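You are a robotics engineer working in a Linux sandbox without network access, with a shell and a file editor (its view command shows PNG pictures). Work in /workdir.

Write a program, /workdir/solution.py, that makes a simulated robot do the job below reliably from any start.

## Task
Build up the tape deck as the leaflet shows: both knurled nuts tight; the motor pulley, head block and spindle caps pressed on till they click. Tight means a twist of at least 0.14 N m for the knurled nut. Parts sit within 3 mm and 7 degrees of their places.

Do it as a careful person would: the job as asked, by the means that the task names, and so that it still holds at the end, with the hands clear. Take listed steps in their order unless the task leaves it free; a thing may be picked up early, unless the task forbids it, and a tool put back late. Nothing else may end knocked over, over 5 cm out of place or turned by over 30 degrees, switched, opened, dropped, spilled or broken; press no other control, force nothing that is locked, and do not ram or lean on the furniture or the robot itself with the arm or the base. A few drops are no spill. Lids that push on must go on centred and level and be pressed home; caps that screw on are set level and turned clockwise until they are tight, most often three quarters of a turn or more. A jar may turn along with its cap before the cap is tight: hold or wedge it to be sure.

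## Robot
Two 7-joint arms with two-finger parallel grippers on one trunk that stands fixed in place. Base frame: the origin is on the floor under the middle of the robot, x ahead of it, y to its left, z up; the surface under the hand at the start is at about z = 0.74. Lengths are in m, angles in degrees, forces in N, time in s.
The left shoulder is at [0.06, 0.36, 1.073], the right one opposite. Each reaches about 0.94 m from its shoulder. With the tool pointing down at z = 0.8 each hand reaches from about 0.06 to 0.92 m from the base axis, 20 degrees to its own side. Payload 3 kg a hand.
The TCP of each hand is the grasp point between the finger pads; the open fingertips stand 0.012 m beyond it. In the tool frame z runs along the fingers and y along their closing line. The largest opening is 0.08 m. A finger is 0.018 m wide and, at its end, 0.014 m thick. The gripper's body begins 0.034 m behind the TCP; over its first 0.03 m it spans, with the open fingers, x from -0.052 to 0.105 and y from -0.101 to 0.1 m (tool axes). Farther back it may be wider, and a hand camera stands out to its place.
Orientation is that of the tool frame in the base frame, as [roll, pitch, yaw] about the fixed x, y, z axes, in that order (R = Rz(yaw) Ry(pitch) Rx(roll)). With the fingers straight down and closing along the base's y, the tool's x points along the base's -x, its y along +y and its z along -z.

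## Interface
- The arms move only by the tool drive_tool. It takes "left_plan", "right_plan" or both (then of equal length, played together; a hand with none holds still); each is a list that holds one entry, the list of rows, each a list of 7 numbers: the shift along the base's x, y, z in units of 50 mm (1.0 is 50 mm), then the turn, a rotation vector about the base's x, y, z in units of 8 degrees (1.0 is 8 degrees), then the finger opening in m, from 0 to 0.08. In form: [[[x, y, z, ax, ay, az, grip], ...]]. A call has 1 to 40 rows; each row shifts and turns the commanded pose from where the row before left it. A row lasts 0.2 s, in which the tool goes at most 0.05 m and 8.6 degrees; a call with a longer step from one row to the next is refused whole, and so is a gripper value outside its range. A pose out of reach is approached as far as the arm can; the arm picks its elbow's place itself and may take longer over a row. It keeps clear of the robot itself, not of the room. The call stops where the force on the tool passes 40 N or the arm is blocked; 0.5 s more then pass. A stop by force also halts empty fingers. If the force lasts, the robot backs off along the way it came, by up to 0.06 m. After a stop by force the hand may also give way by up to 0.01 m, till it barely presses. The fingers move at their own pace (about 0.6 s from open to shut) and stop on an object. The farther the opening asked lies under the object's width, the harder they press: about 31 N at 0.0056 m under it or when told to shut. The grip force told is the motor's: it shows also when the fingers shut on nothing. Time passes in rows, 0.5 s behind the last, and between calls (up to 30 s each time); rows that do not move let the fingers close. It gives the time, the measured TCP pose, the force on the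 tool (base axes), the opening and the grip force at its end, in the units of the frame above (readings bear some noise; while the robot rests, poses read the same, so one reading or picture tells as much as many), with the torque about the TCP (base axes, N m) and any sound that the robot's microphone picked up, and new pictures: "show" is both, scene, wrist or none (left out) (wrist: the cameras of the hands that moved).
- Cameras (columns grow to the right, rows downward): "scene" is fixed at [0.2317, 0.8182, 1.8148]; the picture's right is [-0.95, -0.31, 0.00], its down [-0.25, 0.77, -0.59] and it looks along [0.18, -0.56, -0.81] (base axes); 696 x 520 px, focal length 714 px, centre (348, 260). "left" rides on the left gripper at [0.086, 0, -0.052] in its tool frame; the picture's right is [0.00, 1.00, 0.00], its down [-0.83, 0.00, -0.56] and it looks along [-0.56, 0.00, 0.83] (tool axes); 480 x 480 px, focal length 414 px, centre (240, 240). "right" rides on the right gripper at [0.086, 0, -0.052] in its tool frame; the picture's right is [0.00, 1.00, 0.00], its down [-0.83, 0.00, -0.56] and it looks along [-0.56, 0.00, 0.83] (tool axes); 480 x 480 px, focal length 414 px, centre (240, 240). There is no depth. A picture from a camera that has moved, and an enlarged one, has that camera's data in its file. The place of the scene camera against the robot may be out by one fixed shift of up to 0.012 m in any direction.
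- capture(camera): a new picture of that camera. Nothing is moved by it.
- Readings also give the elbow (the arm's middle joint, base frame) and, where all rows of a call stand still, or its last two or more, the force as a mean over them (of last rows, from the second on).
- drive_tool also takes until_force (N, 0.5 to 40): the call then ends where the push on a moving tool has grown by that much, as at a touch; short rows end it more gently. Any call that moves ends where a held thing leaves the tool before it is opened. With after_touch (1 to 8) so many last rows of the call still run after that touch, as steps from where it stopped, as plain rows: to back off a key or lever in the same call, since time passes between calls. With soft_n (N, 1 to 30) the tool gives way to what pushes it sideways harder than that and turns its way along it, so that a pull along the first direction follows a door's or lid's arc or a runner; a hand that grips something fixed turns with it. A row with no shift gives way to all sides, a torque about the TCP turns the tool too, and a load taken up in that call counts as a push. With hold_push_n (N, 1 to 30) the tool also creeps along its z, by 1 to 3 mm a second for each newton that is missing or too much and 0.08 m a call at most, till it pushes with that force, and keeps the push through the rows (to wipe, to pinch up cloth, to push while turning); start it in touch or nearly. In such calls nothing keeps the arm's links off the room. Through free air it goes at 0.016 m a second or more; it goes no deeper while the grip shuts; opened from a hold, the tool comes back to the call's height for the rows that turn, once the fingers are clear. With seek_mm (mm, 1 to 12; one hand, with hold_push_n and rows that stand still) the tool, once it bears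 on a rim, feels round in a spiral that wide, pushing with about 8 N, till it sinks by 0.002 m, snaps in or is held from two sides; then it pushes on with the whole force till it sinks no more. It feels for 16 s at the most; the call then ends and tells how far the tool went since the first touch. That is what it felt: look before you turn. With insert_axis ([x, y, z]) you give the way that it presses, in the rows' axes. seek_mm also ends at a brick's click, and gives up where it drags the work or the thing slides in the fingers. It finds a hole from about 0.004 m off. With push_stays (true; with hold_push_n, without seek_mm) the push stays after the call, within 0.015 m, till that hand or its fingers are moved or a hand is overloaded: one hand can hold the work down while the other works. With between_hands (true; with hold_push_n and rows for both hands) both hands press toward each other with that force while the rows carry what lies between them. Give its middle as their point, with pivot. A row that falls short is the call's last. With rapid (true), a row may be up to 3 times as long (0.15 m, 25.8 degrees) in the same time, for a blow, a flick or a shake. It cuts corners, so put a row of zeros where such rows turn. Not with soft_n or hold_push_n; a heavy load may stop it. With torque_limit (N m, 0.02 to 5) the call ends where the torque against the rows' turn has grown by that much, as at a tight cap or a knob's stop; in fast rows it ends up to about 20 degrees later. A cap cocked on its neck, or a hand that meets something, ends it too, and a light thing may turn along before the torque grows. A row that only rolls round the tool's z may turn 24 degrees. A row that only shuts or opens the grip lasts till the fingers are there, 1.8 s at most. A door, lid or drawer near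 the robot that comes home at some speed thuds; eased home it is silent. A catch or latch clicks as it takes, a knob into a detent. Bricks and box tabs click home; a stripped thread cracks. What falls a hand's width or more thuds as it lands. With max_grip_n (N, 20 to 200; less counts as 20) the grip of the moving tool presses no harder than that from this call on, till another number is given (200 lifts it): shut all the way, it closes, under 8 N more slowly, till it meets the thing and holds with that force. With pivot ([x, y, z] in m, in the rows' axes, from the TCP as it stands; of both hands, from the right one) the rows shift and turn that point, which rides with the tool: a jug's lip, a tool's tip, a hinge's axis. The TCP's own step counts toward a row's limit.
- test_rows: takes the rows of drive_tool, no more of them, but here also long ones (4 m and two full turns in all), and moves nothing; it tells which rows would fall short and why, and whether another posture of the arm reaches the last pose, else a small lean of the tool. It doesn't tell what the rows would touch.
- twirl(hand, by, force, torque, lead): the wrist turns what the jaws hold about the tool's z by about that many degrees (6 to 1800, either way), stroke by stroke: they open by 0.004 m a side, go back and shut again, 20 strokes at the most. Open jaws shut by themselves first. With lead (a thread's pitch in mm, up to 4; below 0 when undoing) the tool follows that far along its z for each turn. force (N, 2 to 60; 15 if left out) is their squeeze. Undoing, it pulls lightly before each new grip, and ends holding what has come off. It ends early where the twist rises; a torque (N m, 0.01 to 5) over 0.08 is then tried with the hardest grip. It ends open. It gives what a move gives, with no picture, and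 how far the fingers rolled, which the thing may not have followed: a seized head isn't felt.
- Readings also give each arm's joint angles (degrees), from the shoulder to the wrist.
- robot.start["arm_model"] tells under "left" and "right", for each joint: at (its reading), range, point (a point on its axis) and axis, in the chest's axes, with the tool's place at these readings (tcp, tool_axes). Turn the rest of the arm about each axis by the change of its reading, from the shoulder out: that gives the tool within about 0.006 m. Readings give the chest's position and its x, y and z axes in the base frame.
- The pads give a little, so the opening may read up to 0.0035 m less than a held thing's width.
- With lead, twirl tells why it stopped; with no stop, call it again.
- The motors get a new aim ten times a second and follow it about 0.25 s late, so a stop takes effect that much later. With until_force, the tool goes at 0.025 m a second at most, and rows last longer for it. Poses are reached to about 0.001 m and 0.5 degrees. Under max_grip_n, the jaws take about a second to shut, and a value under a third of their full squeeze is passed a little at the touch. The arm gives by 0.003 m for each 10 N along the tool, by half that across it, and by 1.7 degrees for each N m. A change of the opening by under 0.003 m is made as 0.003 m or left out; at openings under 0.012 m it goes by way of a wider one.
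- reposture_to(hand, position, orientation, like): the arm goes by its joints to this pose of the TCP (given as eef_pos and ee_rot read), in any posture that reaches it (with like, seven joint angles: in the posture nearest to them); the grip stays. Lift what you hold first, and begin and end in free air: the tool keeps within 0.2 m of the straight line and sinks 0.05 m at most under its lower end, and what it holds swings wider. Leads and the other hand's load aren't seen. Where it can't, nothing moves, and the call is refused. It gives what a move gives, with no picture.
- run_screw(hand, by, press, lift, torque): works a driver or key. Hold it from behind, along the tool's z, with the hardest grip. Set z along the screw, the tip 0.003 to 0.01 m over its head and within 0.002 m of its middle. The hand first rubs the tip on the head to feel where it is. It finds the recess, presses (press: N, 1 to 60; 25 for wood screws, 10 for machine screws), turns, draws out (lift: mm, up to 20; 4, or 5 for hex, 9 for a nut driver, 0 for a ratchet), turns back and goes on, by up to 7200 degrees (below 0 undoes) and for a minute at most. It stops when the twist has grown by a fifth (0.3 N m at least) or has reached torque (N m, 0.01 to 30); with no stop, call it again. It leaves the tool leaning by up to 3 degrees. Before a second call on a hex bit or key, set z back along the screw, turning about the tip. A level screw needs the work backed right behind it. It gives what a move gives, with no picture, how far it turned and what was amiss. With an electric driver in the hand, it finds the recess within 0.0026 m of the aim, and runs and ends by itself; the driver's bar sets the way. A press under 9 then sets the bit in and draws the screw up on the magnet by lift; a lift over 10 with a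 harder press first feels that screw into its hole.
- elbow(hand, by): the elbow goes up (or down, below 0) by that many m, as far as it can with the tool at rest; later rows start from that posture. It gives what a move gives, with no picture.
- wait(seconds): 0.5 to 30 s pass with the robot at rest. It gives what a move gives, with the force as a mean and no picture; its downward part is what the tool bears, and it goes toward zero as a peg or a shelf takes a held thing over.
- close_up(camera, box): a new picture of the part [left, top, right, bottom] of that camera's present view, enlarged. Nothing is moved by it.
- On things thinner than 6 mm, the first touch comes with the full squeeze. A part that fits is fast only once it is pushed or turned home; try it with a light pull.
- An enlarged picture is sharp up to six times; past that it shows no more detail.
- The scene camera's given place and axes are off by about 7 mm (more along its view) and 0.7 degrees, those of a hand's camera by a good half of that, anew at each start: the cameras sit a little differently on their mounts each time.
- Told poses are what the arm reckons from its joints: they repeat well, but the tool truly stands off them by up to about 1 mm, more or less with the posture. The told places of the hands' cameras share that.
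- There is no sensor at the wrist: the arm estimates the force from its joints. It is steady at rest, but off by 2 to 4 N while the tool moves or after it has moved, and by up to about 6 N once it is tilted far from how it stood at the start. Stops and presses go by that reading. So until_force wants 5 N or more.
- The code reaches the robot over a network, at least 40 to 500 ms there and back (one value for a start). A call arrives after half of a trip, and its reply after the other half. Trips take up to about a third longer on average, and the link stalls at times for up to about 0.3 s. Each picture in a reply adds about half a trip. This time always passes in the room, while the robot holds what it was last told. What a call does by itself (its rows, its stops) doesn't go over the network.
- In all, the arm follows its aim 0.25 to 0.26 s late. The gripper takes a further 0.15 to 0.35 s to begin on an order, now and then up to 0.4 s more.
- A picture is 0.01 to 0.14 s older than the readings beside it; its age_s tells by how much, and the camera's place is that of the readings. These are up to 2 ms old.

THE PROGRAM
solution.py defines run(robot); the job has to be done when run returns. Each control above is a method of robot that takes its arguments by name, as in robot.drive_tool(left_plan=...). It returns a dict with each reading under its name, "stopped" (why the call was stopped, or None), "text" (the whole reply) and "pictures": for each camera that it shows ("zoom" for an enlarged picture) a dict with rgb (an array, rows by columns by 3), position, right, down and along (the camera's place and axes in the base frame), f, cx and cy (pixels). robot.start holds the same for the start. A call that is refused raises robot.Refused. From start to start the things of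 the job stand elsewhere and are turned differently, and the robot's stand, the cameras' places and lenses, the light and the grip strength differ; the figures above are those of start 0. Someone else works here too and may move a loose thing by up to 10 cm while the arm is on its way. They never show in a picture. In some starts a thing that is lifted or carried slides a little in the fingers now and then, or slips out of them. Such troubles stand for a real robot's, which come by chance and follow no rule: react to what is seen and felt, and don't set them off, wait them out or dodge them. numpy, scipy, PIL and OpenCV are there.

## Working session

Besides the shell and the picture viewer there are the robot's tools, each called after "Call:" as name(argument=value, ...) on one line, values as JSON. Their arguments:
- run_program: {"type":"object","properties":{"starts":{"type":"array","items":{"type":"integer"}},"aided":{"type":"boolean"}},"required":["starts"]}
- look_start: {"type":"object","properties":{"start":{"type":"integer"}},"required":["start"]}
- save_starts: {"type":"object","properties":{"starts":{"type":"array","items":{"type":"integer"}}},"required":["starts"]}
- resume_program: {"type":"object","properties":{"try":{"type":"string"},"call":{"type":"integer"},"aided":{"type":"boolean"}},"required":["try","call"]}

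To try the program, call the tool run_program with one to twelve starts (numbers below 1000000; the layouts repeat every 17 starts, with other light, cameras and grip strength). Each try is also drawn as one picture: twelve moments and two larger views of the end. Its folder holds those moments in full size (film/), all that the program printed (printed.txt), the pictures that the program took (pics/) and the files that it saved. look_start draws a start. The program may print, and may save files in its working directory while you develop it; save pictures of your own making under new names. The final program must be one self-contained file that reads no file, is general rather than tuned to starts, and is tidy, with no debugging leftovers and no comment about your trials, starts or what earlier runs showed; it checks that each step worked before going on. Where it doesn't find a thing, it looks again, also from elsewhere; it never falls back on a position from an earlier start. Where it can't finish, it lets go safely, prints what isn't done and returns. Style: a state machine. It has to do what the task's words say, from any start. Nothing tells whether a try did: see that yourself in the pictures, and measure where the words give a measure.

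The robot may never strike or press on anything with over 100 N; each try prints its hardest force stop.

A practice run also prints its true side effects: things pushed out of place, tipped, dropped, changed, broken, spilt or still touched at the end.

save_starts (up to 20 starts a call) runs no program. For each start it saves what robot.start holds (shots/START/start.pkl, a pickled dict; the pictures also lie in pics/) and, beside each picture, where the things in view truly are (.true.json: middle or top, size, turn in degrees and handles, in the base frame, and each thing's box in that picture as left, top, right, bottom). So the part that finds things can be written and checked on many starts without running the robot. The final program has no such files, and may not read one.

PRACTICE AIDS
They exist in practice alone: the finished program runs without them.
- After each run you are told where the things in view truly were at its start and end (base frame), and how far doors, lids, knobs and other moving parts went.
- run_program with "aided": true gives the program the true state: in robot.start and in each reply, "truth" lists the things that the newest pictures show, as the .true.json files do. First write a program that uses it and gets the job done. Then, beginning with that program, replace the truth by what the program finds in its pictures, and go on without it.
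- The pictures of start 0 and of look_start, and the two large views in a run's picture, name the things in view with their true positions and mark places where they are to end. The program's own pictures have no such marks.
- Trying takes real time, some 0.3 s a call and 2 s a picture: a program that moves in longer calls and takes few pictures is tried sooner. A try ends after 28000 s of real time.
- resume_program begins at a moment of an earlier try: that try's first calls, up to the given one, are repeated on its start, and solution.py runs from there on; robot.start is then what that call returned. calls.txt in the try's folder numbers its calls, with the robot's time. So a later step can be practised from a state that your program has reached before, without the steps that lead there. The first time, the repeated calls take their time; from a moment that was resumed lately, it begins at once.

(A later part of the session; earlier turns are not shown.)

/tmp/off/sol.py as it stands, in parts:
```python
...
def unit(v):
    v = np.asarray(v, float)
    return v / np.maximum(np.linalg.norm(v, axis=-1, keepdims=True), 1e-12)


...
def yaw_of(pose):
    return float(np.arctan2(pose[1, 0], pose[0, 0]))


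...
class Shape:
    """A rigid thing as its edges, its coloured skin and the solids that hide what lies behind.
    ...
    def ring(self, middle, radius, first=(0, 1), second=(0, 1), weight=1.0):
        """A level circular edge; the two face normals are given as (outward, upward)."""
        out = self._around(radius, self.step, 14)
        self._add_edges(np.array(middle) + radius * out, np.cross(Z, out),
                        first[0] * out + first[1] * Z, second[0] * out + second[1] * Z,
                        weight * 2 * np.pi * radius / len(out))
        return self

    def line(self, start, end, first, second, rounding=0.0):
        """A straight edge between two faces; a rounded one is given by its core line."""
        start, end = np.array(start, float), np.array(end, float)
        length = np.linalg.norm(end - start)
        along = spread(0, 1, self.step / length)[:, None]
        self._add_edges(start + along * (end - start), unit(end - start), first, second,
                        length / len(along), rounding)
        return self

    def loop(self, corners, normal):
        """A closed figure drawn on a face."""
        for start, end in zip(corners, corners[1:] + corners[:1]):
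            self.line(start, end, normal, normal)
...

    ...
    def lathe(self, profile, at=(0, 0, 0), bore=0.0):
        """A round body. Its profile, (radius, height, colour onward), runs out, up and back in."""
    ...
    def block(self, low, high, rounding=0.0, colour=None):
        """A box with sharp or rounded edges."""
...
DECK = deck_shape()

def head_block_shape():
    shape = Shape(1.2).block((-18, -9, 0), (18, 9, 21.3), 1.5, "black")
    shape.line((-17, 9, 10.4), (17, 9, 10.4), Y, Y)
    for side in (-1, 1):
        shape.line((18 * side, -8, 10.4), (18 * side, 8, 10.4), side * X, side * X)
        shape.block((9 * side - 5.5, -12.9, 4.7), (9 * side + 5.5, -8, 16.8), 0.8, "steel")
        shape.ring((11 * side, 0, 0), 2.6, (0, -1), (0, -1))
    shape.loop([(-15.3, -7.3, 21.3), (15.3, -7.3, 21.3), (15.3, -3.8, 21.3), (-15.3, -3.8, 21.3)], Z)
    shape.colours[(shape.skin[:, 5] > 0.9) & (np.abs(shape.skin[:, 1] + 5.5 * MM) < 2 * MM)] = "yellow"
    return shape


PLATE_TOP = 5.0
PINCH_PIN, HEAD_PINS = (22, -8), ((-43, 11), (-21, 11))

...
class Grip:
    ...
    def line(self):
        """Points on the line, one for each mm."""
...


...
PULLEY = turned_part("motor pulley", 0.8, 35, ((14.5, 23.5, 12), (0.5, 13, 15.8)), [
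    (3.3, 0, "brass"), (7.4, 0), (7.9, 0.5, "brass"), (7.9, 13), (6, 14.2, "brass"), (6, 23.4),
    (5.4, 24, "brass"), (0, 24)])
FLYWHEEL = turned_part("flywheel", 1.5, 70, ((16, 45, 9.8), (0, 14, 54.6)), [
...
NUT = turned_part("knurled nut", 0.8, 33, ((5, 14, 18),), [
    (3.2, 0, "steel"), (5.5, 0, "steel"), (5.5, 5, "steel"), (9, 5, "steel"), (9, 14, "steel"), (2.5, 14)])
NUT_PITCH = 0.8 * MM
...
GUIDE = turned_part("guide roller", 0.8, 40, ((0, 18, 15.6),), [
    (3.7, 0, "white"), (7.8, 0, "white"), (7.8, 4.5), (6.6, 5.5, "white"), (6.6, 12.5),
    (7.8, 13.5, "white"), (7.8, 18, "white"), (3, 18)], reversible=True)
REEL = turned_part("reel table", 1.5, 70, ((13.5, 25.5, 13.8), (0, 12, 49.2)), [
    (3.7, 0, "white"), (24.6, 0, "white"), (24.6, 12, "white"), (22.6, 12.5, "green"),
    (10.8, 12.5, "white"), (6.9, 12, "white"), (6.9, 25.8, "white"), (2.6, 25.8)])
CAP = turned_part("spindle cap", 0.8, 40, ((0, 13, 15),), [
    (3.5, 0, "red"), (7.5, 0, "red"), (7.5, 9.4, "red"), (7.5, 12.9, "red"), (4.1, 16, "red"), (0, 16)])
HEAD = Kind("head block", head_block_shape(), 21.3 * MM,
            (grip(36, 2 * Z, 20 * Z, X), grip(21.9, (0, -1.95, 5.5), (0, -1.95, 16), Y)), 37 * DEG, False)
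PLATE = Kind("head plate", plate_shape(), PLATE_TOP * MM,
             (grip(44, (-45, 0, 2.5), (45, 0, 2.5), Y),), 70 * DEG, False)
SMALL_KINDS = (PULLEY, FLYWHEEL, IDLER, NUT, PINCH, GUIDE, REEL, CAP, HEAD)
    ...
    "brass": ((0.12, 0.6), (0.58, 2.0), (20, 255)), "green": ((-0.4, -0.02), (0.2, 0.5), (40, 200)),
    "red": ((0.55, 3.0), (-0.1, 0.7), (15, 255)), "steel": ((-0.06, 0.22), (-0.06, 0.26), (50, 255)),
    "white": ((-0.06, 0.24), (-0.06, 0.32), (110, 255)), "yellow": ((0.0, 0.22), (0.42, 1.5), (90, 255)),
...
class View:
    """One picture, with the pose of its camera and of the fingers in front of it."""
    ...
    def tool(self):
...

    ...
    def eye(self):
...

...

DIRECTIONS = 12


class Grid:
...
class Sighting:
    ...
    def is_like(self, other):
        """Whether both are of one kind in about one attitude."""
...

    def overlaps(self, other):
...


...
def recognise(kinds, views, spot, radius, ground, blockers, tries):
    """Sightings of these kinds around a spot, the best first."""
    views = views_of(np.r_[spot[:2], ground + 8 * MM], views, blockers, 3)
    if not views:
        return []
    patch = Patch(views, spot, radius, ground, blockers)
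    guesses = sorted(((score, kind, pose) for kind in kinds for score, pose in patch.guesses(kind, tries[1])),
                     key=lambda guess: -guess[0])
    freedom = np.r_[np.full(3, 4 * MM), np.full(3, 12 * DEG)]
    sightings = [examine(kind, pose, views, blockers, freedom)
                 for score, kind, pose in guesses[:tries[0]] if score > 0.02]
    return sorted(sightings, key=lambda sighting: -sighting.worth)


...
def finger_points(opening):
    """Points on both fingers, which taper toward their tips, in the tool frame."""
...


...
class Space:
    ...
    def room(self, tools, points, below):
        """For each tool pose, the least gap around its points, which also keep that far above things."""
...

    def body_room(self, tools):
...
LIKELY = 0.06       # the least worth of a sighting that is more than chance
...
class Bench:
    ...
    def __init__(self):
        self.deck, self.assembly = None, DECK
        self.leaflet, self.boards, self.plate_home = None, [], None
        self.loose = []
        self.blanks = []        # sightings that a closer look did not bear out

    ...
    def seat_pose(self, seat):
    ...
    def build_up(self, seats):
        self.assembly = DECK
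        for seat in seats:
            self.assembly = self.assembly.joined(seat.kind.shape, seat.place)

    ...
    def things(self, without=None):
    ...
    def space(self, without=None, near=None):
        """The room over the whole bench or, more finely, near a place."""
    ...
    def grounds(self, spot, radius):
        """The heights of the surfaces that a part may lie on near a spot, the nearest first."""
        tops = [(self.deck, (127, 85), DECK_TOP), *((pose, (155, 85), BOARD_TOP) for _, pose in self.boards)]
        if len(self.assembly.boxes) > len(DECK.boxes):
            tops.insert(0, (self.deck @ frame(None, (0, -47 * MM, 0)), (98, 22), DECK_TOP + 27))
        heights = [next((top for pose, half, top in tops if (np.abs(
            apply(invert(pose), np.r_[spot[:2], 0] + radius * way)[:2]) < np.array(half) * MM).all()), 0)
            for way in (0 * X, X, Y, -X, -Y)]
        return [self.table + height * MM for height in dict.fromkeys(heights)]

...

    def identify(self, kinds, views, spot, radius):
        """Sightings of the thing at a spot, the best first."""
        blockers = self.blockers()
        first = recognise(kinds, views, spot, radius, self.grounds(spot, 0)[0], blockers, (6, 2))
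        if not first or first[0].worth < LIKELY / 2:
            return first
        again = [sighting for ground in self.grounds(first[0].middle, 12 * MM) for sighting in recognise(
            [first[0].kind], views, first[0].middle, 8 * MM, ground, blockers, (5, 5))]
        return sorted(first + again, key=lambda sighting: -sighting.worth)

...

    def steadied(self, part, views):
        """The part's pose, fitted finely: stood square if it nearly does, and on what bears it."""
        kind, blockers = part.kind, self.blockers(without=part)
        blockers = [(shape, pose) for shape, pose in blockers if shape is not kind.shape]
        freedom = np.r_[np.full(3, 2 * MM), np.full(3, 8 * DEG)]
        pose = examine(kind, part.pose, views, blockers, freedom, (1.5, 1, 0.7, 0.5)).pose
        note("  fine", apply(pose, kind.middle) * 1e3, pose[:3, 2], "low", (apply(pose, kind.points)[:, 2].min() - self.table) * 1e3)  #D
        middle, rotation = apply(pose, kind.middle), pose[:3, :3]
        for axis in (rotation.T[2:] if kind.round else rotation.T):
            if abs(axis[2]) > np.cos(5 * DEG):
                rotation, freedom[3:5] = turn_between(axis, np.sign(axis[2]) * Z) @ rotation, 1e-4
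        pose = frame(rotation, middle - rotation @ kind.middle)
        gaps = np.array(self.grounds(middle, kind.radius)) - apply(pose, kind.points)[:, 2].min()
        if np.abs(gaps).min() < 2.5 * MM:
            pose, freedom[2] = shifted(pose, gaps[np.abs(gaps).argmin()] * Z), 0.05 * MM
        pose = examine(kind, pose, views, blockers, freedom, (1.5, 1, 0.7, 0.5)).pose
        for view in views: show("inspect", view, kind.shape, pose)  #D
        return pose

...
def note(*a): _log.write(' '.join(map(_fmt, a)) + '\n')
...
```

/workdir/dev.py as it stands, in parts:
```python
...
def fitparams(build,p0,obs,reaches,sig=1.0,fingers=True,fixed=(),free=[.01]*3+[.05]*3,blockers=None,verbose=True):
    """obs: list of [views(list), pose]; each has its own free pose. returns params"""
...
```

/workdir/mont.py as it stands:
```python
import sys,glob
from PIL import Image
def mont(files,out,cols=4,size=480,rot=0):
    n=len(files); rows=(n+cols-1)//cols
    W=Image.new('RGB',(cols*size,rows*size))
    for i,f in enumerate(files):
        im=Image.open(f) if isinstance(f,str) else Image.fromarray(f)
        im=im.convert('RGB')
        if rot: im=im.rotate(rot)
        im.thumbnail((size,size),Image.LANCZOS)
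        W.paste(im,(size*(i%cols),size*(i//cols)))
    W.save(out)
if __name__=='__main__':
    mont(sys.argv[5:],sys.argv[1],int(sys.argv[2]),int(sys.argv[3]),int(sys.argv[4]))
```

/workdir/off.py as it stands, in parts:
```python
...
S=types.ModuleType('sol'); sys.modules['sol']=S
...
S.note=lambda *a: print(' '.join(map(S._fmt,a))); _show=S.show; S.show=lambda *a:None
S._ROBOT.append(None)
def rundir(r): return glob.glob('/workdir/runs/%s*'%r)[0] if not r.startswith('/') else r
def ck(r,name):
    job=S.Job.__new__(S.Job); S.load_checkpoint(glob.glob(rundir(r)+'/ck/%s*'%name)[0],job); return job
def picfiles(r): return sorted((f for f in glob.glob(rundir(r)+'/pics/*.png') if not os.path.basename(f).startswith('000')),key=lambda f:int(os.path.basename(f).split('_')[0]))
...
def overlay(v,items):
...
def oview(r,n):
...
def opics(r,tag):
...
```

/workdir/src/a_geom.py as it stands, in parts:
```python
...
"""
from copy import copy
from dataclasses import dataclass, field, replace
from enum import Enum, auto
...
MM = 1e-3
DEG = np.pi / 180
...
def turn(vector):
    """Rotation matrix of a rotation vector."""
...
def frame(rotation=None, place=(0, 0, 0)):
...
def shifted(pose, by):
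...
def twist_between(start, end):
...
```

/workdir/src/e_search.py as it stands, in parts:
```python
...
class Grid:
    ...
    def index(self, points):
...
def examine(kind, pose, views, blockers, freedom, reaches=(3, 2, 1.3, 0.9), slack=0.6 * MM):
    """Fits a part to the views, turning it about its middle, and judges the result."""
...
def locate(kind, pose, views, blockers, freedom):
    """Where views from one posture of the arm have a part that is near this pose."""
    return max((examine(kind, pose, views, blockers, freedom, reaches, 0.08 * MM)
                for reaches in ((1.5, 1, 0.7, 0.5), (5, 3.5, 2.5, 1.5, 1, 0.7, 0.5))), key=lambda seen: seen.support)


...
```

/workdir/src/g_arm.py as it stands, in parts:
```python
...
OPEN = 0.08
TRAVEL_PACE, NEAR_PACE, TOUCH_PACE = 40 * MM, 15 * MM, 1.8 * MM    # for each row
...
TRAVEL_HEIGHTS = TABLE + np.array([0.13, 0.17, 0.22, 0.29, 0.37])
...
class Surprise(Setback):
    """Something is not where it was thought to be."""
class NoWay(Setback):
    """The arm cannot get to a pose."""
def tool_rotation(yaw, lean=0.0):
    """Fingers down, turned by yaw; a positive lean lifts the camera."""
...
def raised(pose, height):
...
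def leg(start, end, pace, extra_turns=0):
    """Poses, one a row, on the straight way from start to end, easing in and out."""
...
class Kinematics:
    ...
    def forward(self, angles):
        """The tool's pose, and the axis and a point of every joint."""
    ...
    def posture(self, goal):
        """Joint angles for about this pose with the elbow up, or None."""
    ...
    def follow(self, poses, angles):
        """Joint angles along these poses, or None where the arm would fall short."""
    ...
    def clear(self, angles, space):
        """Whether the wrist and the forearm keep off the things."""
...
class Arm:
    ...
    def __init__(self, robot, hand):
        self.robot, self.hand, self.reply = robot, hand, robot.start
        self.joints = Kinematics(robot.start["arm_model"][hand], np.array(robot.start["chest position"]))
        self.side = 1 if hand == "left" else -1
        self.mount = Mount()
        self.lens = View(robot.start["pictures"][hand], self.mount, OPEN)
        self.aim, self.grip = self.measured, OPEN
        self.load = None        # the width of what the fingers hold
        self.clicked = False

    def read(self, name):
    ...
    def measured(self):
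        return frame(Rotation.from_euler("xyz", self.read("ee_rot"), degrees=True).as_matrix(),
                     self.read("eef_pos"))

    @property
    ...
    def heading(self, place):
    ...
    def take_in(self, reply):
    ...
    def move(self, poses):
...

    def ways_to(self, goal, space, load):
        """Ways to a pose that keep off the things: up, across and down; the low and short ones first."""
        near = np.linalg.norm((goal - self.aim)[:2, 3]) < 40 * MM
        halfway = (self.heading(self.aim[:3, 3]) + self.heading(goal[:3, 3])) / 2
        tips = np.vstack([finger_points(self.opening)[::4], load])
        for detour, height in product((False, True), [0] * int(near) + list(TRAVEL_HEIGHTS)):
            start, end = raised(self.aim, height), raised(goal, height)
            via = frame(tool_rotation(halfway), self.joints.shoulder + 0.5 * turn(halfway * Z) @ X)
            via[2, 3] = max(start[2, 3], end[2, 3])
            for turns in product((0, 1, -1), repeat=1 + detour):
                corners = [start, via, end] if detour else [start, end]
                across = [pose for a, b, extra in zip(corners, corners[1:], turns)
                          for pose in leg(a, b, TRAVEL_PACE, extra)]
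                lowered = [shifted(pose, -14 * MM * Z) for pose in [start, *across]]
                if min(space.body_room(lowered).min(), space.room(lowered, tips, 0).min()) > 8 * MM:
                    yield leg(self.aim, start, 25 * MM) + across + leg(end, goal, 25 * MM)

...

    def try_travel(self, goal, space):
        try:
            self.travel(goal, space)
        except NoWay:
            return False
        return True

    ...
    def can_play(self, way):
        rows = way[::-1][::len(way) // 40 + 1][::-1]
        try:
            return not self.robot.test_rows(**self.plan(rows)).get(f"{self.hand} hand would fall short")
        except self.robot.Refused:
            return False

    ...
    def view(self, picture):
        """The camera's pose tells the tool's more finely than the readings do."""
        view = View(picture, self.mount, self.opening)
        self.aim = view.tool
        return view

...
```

```bash
cd /workdir; python - <<'E'
def sub(p,a,b,n=1):
    s=open(p).read(); assert s.count(a)>=1,(p,a); assert n!=1 or s.count(a)==1,(p,a,s.count(a)); open(p,'w').write(s.replace(a,b))
g='src/g_arm.py'
sub(g,'''        self.aim, self.grip = self.measured, OPEN
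''','''        self.bias = np.zeros(3)     # what the readings miss of the tool's place, in about this posture
        self.aim, self.grip = self.measured, OPEN
''')
sub(g,'''                     self.read("eef_pos"))
''','''                     self.read("eef_pos") + self.bias)

    @property
    def angles(self):
        return np.radians(self.read("joint angles"))
''')
sub(g,'''        """The camera's pose tells the tool's more finely than the readings do."""
        view = View(picture, self.mount, self.opening)
        self.aim = view.tool
''','''        """The camera's pose tells the tool's more truly than the readings do."""
        view = View(picture, self.mount, self.opening)
        self.aim, self.bias = view.tool, view.tool[:3, 3] - self.read("eef_pos")
''')
s=open(g).read()
a=s.index('    def ways_to('); b=s.index('    def try_travel(')
s=s[:a]+'''    def keeps_off(self, tools, space, load):
        """Whether the hand and its load pass over the things in all these poses."""
        lowered = [shifted(tool, -14 * MM * Z) for tool in tools]
        tips = np.vstack([finger_points(self.opening)[::4], load])
        return min(space.body_room(lowered).min(), space.room(lowered, tips, 0).min()) > 8 * MM

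    def ways_to(self, goal, space, load):
        """Ways to a pose that keep off the things, the low and short ones first: up and across, then down."""
        near = np.linalg.norm((goal - self.aim)[:2, 3]) < 40 * MM
        halfway = (self.heading(self.aim[:3, 3]) + self.heading(goal[:3, 3])) / 2
        for detour, height in product((False, True), [0] * int(near) + list(TRAVEL_HEIGHTS)):
            start, end = raised(self.aim, height), raised(goal, height)
            via = frame(tool_rotation(halfway), self.joints.shoulder + 0.5 * turn(halfway * Z) @ X)
            via[2, 3] = max(start[2, 3], end[2, 3])
            for turns in product((0, 1, -1), repeat=1 + detour):
                corners = [start, via, end] if detour else [start, end]
                across = [pose for a, b, extra in zip(corners, corners[1:], turns)
                          for pose in leg(a, b, TRAVEL_PACE, extra)]
                if self.keeps_off([start, *across], space, load):
                    yield leg(self.aim, start, 25 * MM) + across, leg(end, goal, 25 * MM)

    def travel(self, goal, space, load=np.zeros((0, 3))):
        """Moves to a pose above the things. load holds points of what is carried, in the tool frame."""
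        for foreseen in (True, False):
            for over, down in islice(self.ways_to(goal, space, load), None if foreseen else 8):
                trail = self.joints.follow(over + down, self.angles)
                if foreseen if trail is None else not all(self.joints.clear(a, space) for a in trail[::2]):
                    continue
                if self.can_play(over + down):
                    self.move(over)
                    self.straighten(space, load)
                    return self.move(down)
        raise NoWay(f"the {self.hand} arm finds no way")

    def straighten(self, space, load):
        """Brings the elbow back up, from where it has wandered to the side and the arm is less true."""
        upright = self.joints.posture(self.aim)
        if upright is None or np.abs(upright - self.angles)[:5].max() < 20 * DEG:
            return
        swept = [self.joints.forward(angles)[0] for angles in np.linspace(self.angles, upright, 20)]
        note("  straighten", np.rint(self.angles / DEG), np.rint(upright / DEG), "sweep", np.ptp([s[:3, 3] for s in swept], axis=0) * 1e3, self.keeps_off(swept, space, load))  #D
        if self.aim[2, 3] > TRAVEL_HEIGHTS[0] - MM and self.keeps_off(swept, space, load):
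            with suppress(self.robot.Refused):
                t0 = self.reply["time"]  #D
                stopped = self.take_in(self.robot.reposture_to(
                    hand=self.hand, position=list(self.read("eef_pos")), orientation=list(self.read("ee_rot")),
                    like=np.degrees(upright).tolist()))
                note("  straightened", self.reply["time"] - t0, np.rint(self.angles / DEG), twist_between(self.aim, self.measured) * 1e3)  #D
                self.aim = self.measured
                if stopped:
                    raise Surprise(f"the {self.hand} arm did not get through: {stopped}")

'''+s[b:]
open(g,'w').write(s)
sub(g,'''            return not self.robot.test_rows(''','''            return not rows or not self.robot.test_rows(''')
sub('src/a_geom.py','from copy import copy\n','from contextlib import suppress\nfrom copy import copy\n')
sub('src/e_search.py','''    return max((examine(kind, pose, views, blockers, freedom, reaches, 0.08 * MM)
                for reaches in ((1.5, 1, 0.7, 0.5), (5, 3.5, 2.5, 1.5, 1, 0.7, 0.5))), key=lambda seen: seen.support)''',
'''    reaches = (8, 5, 3.5, 2.5, 1.5, 1, 0.7, 0.5)
    return max((examine(kind, pose, views, blockers, freedom, reaches[first:], 0.08 * MM) for first in (4, 2, 0)),
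               key=lambda seen: seen.support)''')
E
cat > u6.py <<'E'
# collect close views per kind for model refits
from off import *
import collections
D=collections.defaultdict(list)
for r in sorted(glob.glob('runs/022*')):
    r=os.path.basename(r)
    for tag in ('hover','bottom','check'):
        for n,st,call in opics(r,tag):
            v,pose,kind=oview(r,n); D[kind].append((r,n,tag))
pickle.dump(D,open('data/closeviews.pkl','wb')); print({k:len(v) for k,v in D.items()})
E
python u6.py
```

```text
{'motor pulley': 20, 'flywheel': 12, 'idler wheel': 15, 'head plate': 14, 'knurled nut': 66, 'pinch roller': 17, 'head block': 13, 'guide roller': 20, 'reel table': 20, 'spindle cap': 20}
```

```bash
cd /workdir; cat > u7.py <<'E'
from off import *
from mont import mont
D=pickle.load(open('data/closeviews.pkl','rb')); K={k.name:k for k in (*S.SMALL_KINDS,S.PLATE)}
ims=[]
for name in ('motor pulley','idler wheel','knurled nut','guide roller','reel table','spindle cap','flywheel','head block'):
    r,n,tag=[x for x in D[name] if x[2]=='bottom' and ('49' in x[0])][-1]
    v,pose,_=oview(r,n); v.rgb=(255*(v.rgb/255)**0.7).astype(np.uint8); ims.append(overlay(v,[(K[name].shape,pose)]))
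mont(ims,'v/m.png',4,480,180)
E
python u7.py
```

```text
(no output)
```

View /workdir/v/m.png

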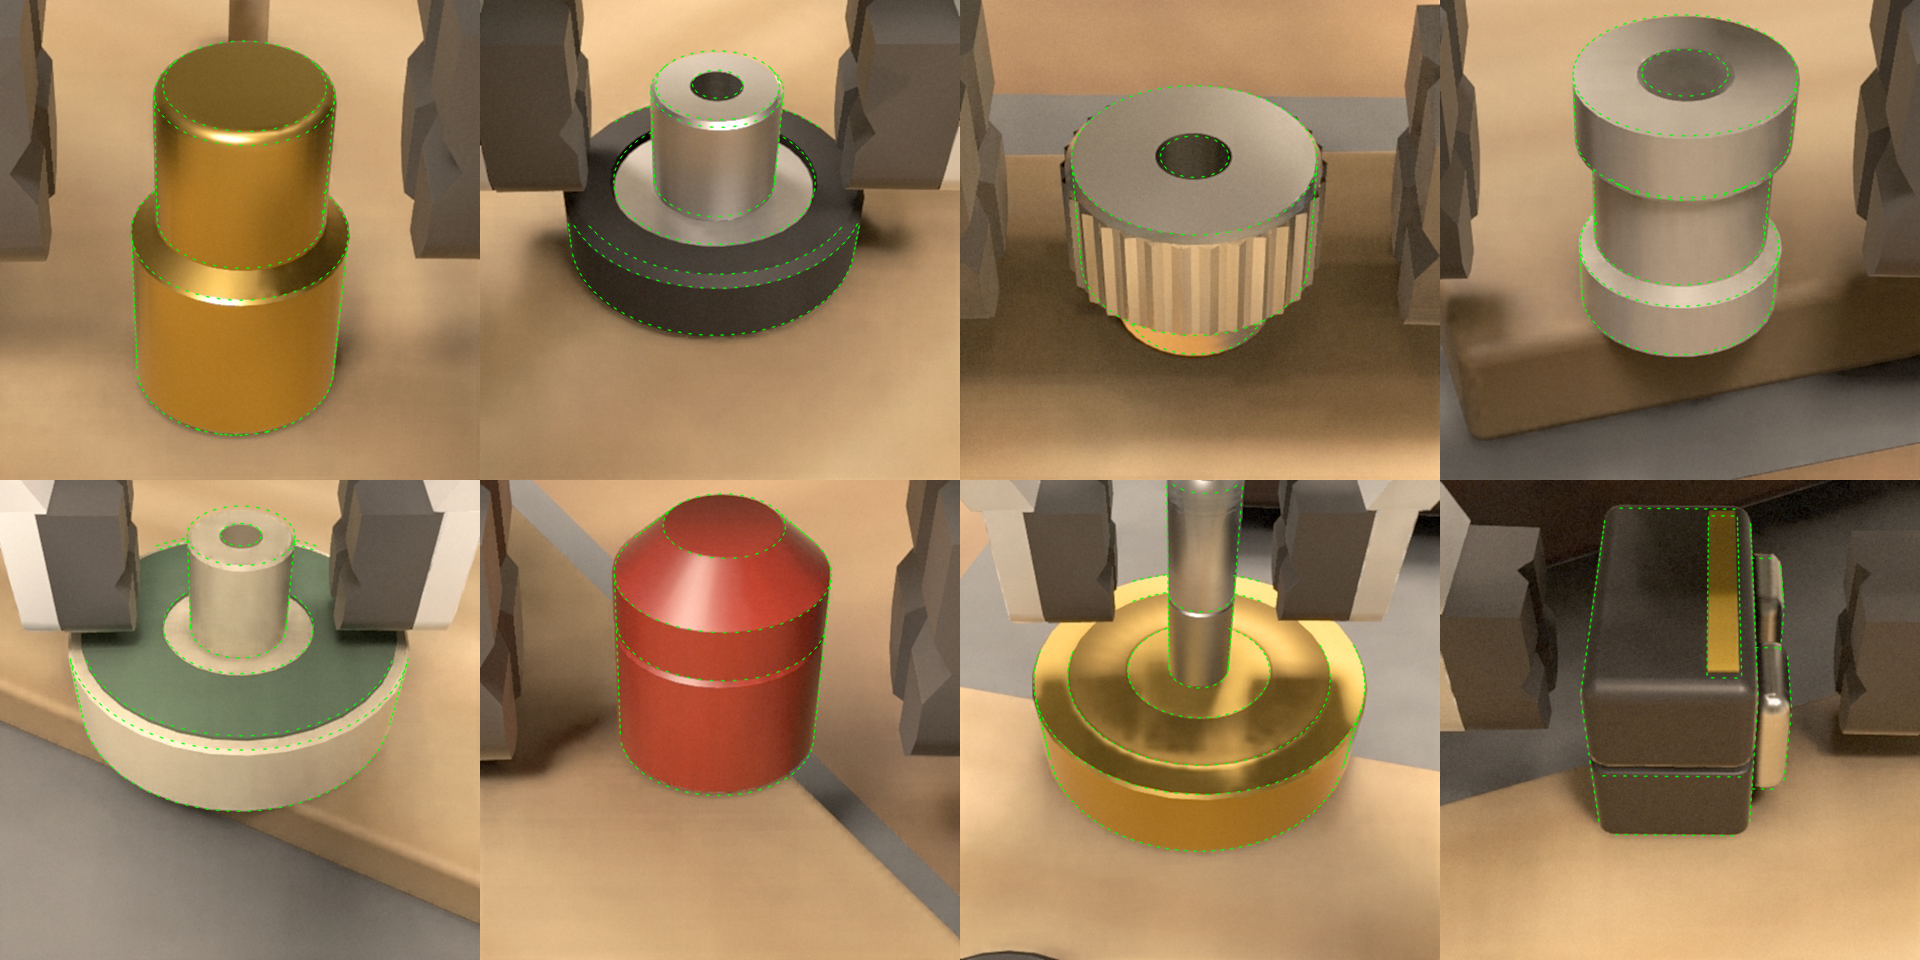

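```bash
cd /workdir; cat > u8.py <<'E'
from off import *
import dev
from dev import fitparams, Shape, MM
import dev as d
D=pickle.load(open('data/closeviews.pkl','rb'))
def obs(name,maxn=14):
    out=[]
    for r,n,tag in D[name]:
        if tag!='bottom' or '46' in r and n>56: continue
        v,pose,_=oview(r,n); h,hp,_=oview(r,n-1)
        out.append([[h,v],pose])
    return out[:maxn]
free=[.003,.003,.0004,1e-3,1e-3,.05]
def reel(p):
    return Shape(1.0).lathe([(2.7,.9),(3.7,0),(p['R']-p['c0'],0),(p['R'],p['c0']),(p['R'],p['h']-p['c']),(p['R']-p['c'],p['h']),(p['g'],p['hg']),(p['gi'],p['hg']),(p['r'],p['h']),(p['r'],p['H']-p['ch']),(p['r']-p['ch'],p['H']),(p['b'],p['H'])],bore=2.6)
p=fitparams(reel,dict(R=24.8,c0=.3,h=12.2,c=.7,g=22.6,hg=12.5,gi=10.8,r=6.9,H=25.8,ch=.5,b=2.7),obs('reel table'),np.array([.8,.6,.5,.4,.4,.3])*MM,free=free)
def nut(p):
    return Shape(.5).lathe([(2.7,.9),(3.2,0),(p['r'],0),(p['r'],p['h']),(p['R'],p['h']),(p['R'],p['H']-p['c']),(p['Rt'],p['H']),(p['b'],p['H'])],bore=2.5)
p=fitparams(nut,dict(r=5.5,h=5,R=9.3,c=.6,Rt=8.7,H=14,b=2.6),obs('knurled nut'),np.array([.8,.6,.5,.4,.4,.3])*MM,free=free)
def guide(p):
    return Shape(.5).lathe([(2.7,.9),(3.7,0),(p['R'],0),(p['R'],p['a']),(p['r'],p['a']+p['c']),(p['r'],p['H']-p['a']-p['c']),(p['R'],p['H']-p['a']),(p['R'],p['H']),(p['b'],p['H'])],bore=3)
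p=fitparams(guide,dict(R=7.8,a=4.5,r=6.6,c=1,H=18,b=3.2),obs('guide roller'),np.array([.8,.6,.5,.4,.4,.3])*MM,free=free)
def cap(p):
    return Shape(.5).lathe([(2.7,.9),(3.5,0),(p['R'],0),(p['R'],p['s']),(p['R'],p['a']),(p['r'],p['H']),(0,p['H'])])
p=fitparams(cap,dict(R=7.5,s=9.4,a=12.9,r=4.1,H=16),obs('spindle cap'),np.array([.8,.6,.5,.4,.4,.3])*MM,free=free)
def pul(p):
    return Shape(.5).lathe([(2.7,.9),(3.3,0),(p['R']-.5,0),(p['R'],.5),(p['R'],p['a']),(p['r'],p['b']),(p['r'],p['H']-p['c']),(p['r']-p['c'],p['H']),(0,p['H'])])
p=fitparams(pul,dict(R=7.9,a=13,r=6,b=14.2,c=.6,H=24),obs('motor pulley'),np.array([.8,.6,.5,.4,.4,.3])*MM,free=free)
E
python u8.py
```

```text
support 0.845 R=24.68 c0=0.60(0.4) h=12.02(0.4) c=0.53 g=22.76 hg=12.40(0.4) gi=10.74 r=6.90 H=25.80(0.3) ch=0.49 b=2.77
support 0.811 r=5.59 h=5.38 R=9.31 c=0.57 Rt=8.83 H=13.93 b=2.77
support 0.907 R=7.87 a=4.48 r=6.68 c=0.98 H=17.79 b=3.37
support 0.899 R=7.57 s=9.13 a=12.70 r=4.03 H=15.79
support 0.804 R=7.93 a=12.90 r=6.12 b=13.97 c=0.68 H=23.87
```

```bash
cd /workdir; cat > u9.py <<'E'
exec(open('u8.py').read().split("def reel")[0])
from mont import mont
X,Y,Z=np.eye(3)
def head(p):
    s=Shape(.8).block((-p['a'],-p['b'],0),(p['a'],p['b'],p['H']),1.5,'black')
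    for z in (p['s1'],p['s2']):
        s.line((-17,p['b'],z),(17,p['b'],z),Y,Y)
        for side in (-1,1): s.line((p['a']*side,-8,z),(p['a']*side,8,z),side*X,side*X)
    for side in (-1,1):
        s.block((p['hx']*side-p['hw'],-p['hy'],p['h0']),(p['hx']*side+p['hw'],-8,p['h1']),.8,'steel')
    s.loop([(-p['yx'],-p['y0'],p['H']),(p['yx'],-p['y0'],p['H']),(p['yx'],-p['y1'],p['H']),(-p['yx'],-p['y1'],p['H'])],Z)
    return s
O=obs('head block')
for r,n,tag in D['head block']:
    if tag=='check': v,pose,_=oview(r,n); O.append([[v],S.frame(S.turn(S.yaw_of(pose)*Z),pose[:3,3])])
p=fitparams(head,dict(a=18,b=9,H=21.3,s1=10.9,s2=12,hx=9,hw=5.5,hy=12.9,h0=4.7,h1=16.8,yx=15.3,y0=7.3,y1=3.8),O,np.array([.8,.6,.5,.4,.4,.3])*MM,free=free)
ims=[]
for o in O:
    v=o[0][-1]; v.rgb=(255*(v.rgb/255)**0.6).astype(np.uint8); ims.append(overlay(v,[(head(p),o[1])]))
mont(ims[:8],'v/m.png',4,480,180)
E
python u9.py
```

```text
support 0.907 a=17.77 b=8.76 H=21.78 s1=10.88 s2=11.95 hx=8.90 hw=5.61 hy=12.94 h0=5.22 h1=17.26 yx=15.01 y0=7.24 y1=4.07
```

View /workdir/v/m.png

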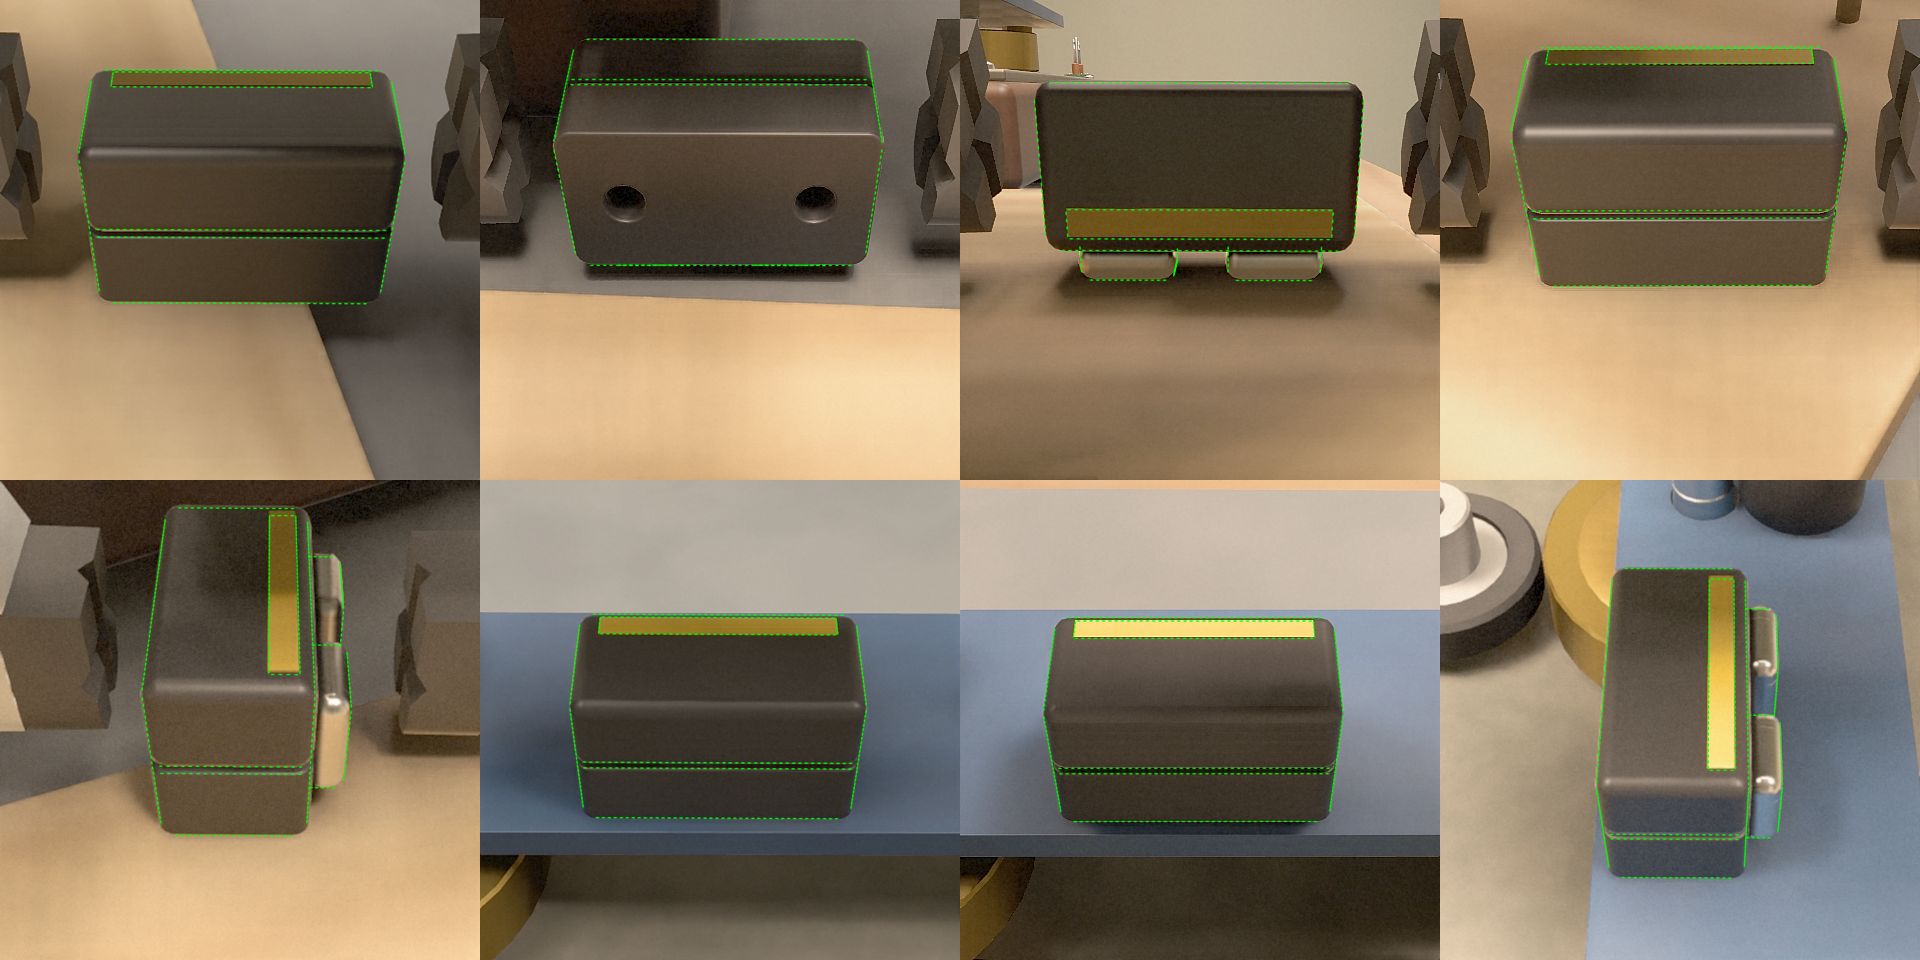

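```bash
cd /workdir; cat > ed.py <<'E'
def sub(p,a,b,n=1):
    p='/workdir/src/'+[f for f in __import__('os').listdir('/workdir/src') if f.startswith(p)][0]
    s=open(p).read(); assert s.count(a)>=1,(p,a); assert n!=1 or s.count(a)==1,(p,a,s.count(a)); open(p,'w').write(s.replace(a,b))
def between(p,a,b,new):
    p='/workdir/src/'+[f for f in __import__('os').listdir('/workdir/src') if f.startswith(p)][0]
    s=open(p).read(); assert s.count(a)==1,(a,s.count(a)); i=s.index(a); j=s.index(b,i+1) if b else len(s); open(p,'w').write(s[:i]+new+s[j:])
E
python - <<'E'
from ed import *
sub('b','''    def line(self, start, end, first, second, rounding=0.0):''','''    def line(self, start, end, first, second, rounding=0.0, weight=1.0):''')
sub('b','''                        length / len(along), rounding)''','''                        weight * length / len(along), rounding)''')
between('c','def head_block_shape','PLATE_TOP = 5.0','''def head_block_shape():
    shape = Shape(1.2).block((-17.85, -8.85, 0), (17.85, 8.85, 21.8), 1.5, "black")
    for side, seam in ((-1, 10.9), (1, 12)):
        shape.line((-17, 8.85, seam), (17, 8.85, seam), Y, Y, weight=0.5)
        for x in (-17.85, 17.85):
            shape.line((x, -8, seam), (x, 8, seam), unit(x * X), unit(x * X), weight=0.5)
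        shape.block((9 * side - 5.6, -12.95, 5.2), (9 * side + 5.6, -8, 17.2), 0.8, "steel")
        shape.ring((11 * side, 0, 0), 2.6, (0, -1), (0, -1))
    shape.loop([(-15, -7.25, 21.8), (15, -7.25, 21.8), (15, -4.05, 21.8), (-15, -4.05, 21.8)], Z)
    shape.colours[(shape.skin[:, 5] > 0.9) & (np.abs(shape.skin[:, 1] + 5.6 * MM) < 1.8 * MM)] = "yellow"
    return shape


''')
sub('c','head_block_shape(), 21.3 * MM','head_block_shape(), 21.8 * MM')
sub('c','''(7.9, 13), (6, 14.2, "brass"), (6, 23.4),
    (5.4, 24, "brass"), (0, 24)])''','''(7.9, 12.9), (6.1, 14, "brass"), (6.1, 23.2),
    (5.4, 23.9, "brass"), (0, 23.9)])''')
sub('c','''    (3.2, 0, "steel"), (5.5, 0, "steel"), (5.5, 5, "steel"), (9, 5, "steel"), (9, 14, "steel"), (2.5, 14)])''',
'''    (3.2, 0, "steel"), (5.6, 0, "steel"), (5.6, 5.3, "steel"), (9.3, 5.3, "steel"), (9.3, 13.4),
    (8.8, 14, "steel"), (2.75, 14)])''')
sub('c','''    (3.7, 0, "white"), (7.8, 0, "white"), (7.8, 4.5), (6.6, 5.5, "white"), (6.6, 12.5),
    (7.8, 13.5, "white"), (7.8, 18, "white"), (3, 18)], reversible=True)''','''    (3.5, 0, "white"), (7.85, 0, "white"), (7.85, 4.5), (6.7, 5.5, "white"), (6.7, 12.4),
    (7.85, 13.4, "white"), (7.85, 17.9, "white"), (3.35, 17.9)], reversible=True)''')
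sub('c','''    (3.7, 0, "white"), (24.6, 0, "white"), (24.6, 12, "white"), (22.6, 12.5, "green"),
    (10.8, 12.5, "white"), (6.9, 12, "white"), (6.9, 25.8, "white"), (2.6, 25.8)])''','''    (3.7, 0, "white"), (24.1, 0), (24.7, 0.6, "white"), (24.7, 11.5), (24.15, 12, "white"),
    (22.75, 12.4, "green"), (10.75, 12.4, "white"), (6.9, 12, "white"), (6.9, 25.3), (6.4, 25.8, "white"),
    (2.75, 25.8)])''')
sub('c','''    (3.5, 0, "red"), (7.5, 0, "red"), (7.5, 9.4, "red"), (7.5, 12.9, "red"), (4.1, 16, "red"), (0, 16)])''',
'''    (3.5, 0, "red"), (7.55, 0, "red"), (7.55, 9.2, "red"), (7.55, 12.8, "red"), (4.05, 15.9, "red"), (0, 15.9)])''')
sub('c','"steel": ((-0.06, 0.22), (-0.06, 0.26), (50, 255))','"steel": ((-0.06, 0.25), (-0.06, 0.31), (50, 255))')

# seated parts are no loose ones
sub('h','''        self.deck, self.assembly = None, DECK
''','''        self.deck, self.assembly, self.filled = None, DECK, []
''')
sub('h','''        self.assembly = DECK
        for seat in seats:
''','''        self.assembly, self.filled = DECK, list(seats)
        for seat in self.filled:
''')
sub('h','''        if len(self.assembly.boxes) > len(DECK.boxes):
''','''        if any(seat.kind is PLATE for seat in self.filled):
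''')
between('h','    def identify(','    def steadied(','''    def is_loose(self, sighting):
        return not any(sighting.overlaps(Sighting(seat.kind, self.seat_pose(seat))) for seat in self.filled)

    def identify(self, kinds, views, spot, radius):
        """Sightings of the loose thing at a spot, the best first."""
        blockers = self.blockers()
        first = recognise(kinds, views, spot, radius, self.grounds(spot, 0)[0], blockers, (6, 2))
        again = [sighting for best in first[:1] if best.worth > LIKELY / 2
                 for ground in self.grounds(best.middle, 12 * MM)
                 for sighting in recognise([best.kind], views, best.middle, 8 * MM, ground, blockers, (5, 5))]
        return sorted(filter(self.is_loose, first + again), key=lambda sighting: -sighting.worth)

    def look_closer(self, part, views):
        """What close views show near a part, if anything, and whether that is beyond doubt."""
        blockers = self.blockers(without=part)
        if part.kind is PLATE:
            sightings = [examine(PLATE, part.pose @ frame(turn(yaw * Z)), views, blockers,
                                 (0.01, 0.01, 0.006, 0.1, 0.1, 0.1), (7, 5, 3, 2, 1)) for yaw in (0, np.pi)]
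        else:
            sightings = [examine(part.kind, part.pose, views, blockers, ROUGH_FREEDOM),
                         *self.identify(SMALL_KINDS, views, part.middle, 18 * MM),
                         *(sighting for ground in self.grounds(part.middle, 12 * MM) for sighting in recognise(
                             [part.kind], views, part.middle, 18 * MM, ground, blockers, (12, 12)))]
        sightings = sorted(filter(self.is_loose, sightings), key=lambda sighting: -sighting.worth)
        note("  closer", len(views), [(s.support, s.colour) for s in sightings[:1]], [(s.kind.name[:6], int(s.tilt / DEG), int(s.worth * 1e3)) for s in sightings if s is sightings[0] or not s.is_like(sightings[0])][:4])  #D
        if not sightings or not sightings[0].sure:
            return None, False
        best = sightings[0]
        return best, all(other.is_like(best) or other.worth < 0.9 * best.worth for other in sightings)

''')
sub('e','''    @property
    def tilt(self):
        return float(self.kind.tilt''','''    @property
    def sure(self):
        """Whether a close view bears it out."""
        return self.support > 0.47 and self.colour > 0.4

    @property
    def tilt(self):
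        return float(self.kind.tilt''')
sub('e','''    freedom = np.r_[np.full(3, 4 * MM), np.full(3, 12 * DEG)]
    sightings = [examine(kind, pose, views, blockers, freedom)''','''    sightings = [examine(kind, pose, views, blockers, ROUGH_FREEDOM)''')
sub('e','DIRECTIONS = 12\n','DIRECTIONS = 12\nROUGH_FREEDOM = np.r_[np.full(3, 4 * MM), np.full(3, 12 * DEG)]\n')
E
cat t24.py; cat u1.py | head -8 > u1b.py; cat >> u1b.py <<'E'
import time; t=time.time(); print(b.look_closer(p,vs)[1],time.time()-t)
p.pose=S.frame(None,p.middle+[.005,.003,-.007]); t=time.time(); print(b.look_closer(p,vs)[1],time.time()-t)
E
sed -i 's/^S._ROBOT.append(None)/S._ROBOT.append(None)/; s/job); return job/job); return job/' off.py; python u1b.py; sed -n 60,100p dev.py
```

```text
from dev import *
labels=pickle.load(open('data/labels.pkl','rb'))
def att_err(k,A,B):
    if not k.round: return np.linalg.norm(turn_vector(A[:3,:3].T@B[:3,:3]))/DEG
    a=angle_between(A[:3,2],B[:3,2])/DEG
    return min(a,180-a) if k.reversible else a
for L in map(int,sys.argv[1:]):
    V,truth,M=load_survey(f'data/L{L}.pkl'); B=Bench(); t0=time.time()
    B.find_deck([v for v in V if v.tag=='survey']); B.deck[2,3]=0.7407; B.calibrate(V); t1=time.time()
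    B.take_stock(V,[s.kind for s in SEATS]); txt=[]; used=[]
    for o in labels[L]:
        k=KIND[o['name']]; c=np.array(o['truth']['centre']) if k is not PLATE else o['pose'][:3,3]; s=min(B.loose,key=lambda s:np.linalg.norm(s.middle-c)); d=np.linalg.norm(s.middle-c)
        used.append(s); e=att_err(k,s.pose,o['pose'])
        txt.append('%s:%d'%(k.name[:3],s.worth*1e3)+'S'*int(s.spare)+('' if s.kind is k and d<0.005 and e<15 else '(!%s d%d a%d)'%(s.kind.name[:3],d*1e3,e)))
    print(L,' '.join(txt),'|',' '.join('%s:%d'%(s.kind.name[:3],s.worth*1e3)+'S'*int(s.spare) for s in B.loose if s not in used),'t %.0f %.0f'%(t1-t0,time.time()-t1),flush=True)
    pickle.dump(dict(deck=B.deck,leaflet=B.leaflet,boards=[p for _,p in B.boards],loose=[(s.kind.name,s.pose,s.spare) for s in B.loose]),open(f'data/bench{L}.pkl','wb'))
[0.638 0.441 0.761] [[-0.498 -0.    -0.867  0.644]
 [-0.867  0.003  0.498  0.438]
 [ 0.002  1.    -0.002  0.761]
 [ 0.     0.     0.     1.   ]] [0.7506493235395513]
knurled nut [0.639 0.441 0.759] 89.97322651849653 0.6798131910837669 0.8504617621891493 0.1091800470302157
knurled nut [0.639 0.441 0.759] 89.92676936595363 0.6784377891176979 0.8503319567543745 0.10872933834272014
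knurled nut [0.638 0.441 0.76 ] 156.12184475165498 0.3644478376308748 0.8874612739470393 0.02551435694318897
knurled nut [0.638 0.44  0.758] 144.47101138502367 0.36743019990132614 0.874194655936028 0.024994307677518524
knurled nut [0.639 0.443 0.76 ] 149.38738692993212 0.36017857089220495 0.8568736500104788 0.021832813778742056
knurled nut [0.639 0.441 0.759] 150.4076460202737 0.3538236598946369 0.8773934136209876 0.021062539115427305
guide roller [0.639 0.441 0.76 ] 27.30534271877422 0.35636580430853715 0.8488526559508716 0.02001186194273568
knurled nut [0.639 0.44  0.758] 147.5110536380326 0.34166953443948456 0.865661794988388 0.015793574615297953
guide roller [0.64  0.443 0.758] 10.167419662533973 0.29286117042494236 0.8100107602521187 -0.005414503250773472
[0.639 0.441 0.759] 0.6881692986059512 0.8511389422174498 0.11154061765725053 0.10064963452070964
  closer 2 ((0.6865 0.8514)) ((knurle 89 111) (knurle 113 33) (knurle 151 27) (knurle 38 27))
True 0.6266756057739258
  closer 2 ((0.6798 0.8505)) ((knurle 89 109) (knurle 91 50) (knurle 108 37) (knurle 30 29))
True 0.6832842826843262
    d=pickle.load(open(path,'rb')); M={h:Mount() for h in HANDS}; out=[]
    for e in d['views']:
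        T=e['told']; v=View(dict(rgb=e['rgb'],f=e['f'],cx=e['middle'][0]+.5,cy=e['middle'][1]+.5,right=T[:3,0],down=T[:3,1],along=T[:3,2],position=T[:3,3]),M[e['hand']],e['opening'])
        v.tag,v.hand,v.e=e['tag'],e['hand'],e; out.append(v)
    return out,d['truth'],M
def layout(L):
    V,truth,M=load_survey(f'/workdir/data/L{L}.pkl'); c=pickle.load(open('/workdir/data/calib.pkl','rb'))[L]
    for h in M: M[h].error=c['mounts'][h]
    return V,truth,c['deck']
def seeing(V,P,border=40):
    P=np.array([P]); return [v for v in V if v.inside(v.project(P)[0],border)[0] and v.open_to(P)[0]]
KIND={'brass flywheel':FLYWHEEL,'idler wheel':IDLER,'reel table':REEL,'guide roller':GUIDE,'spindle cap':CAP,'pinch roller':PINCH,'motor pulley':PULLEY,'knurled nut':NUT,'head block':HEAD,'head plate':PLATE}
```

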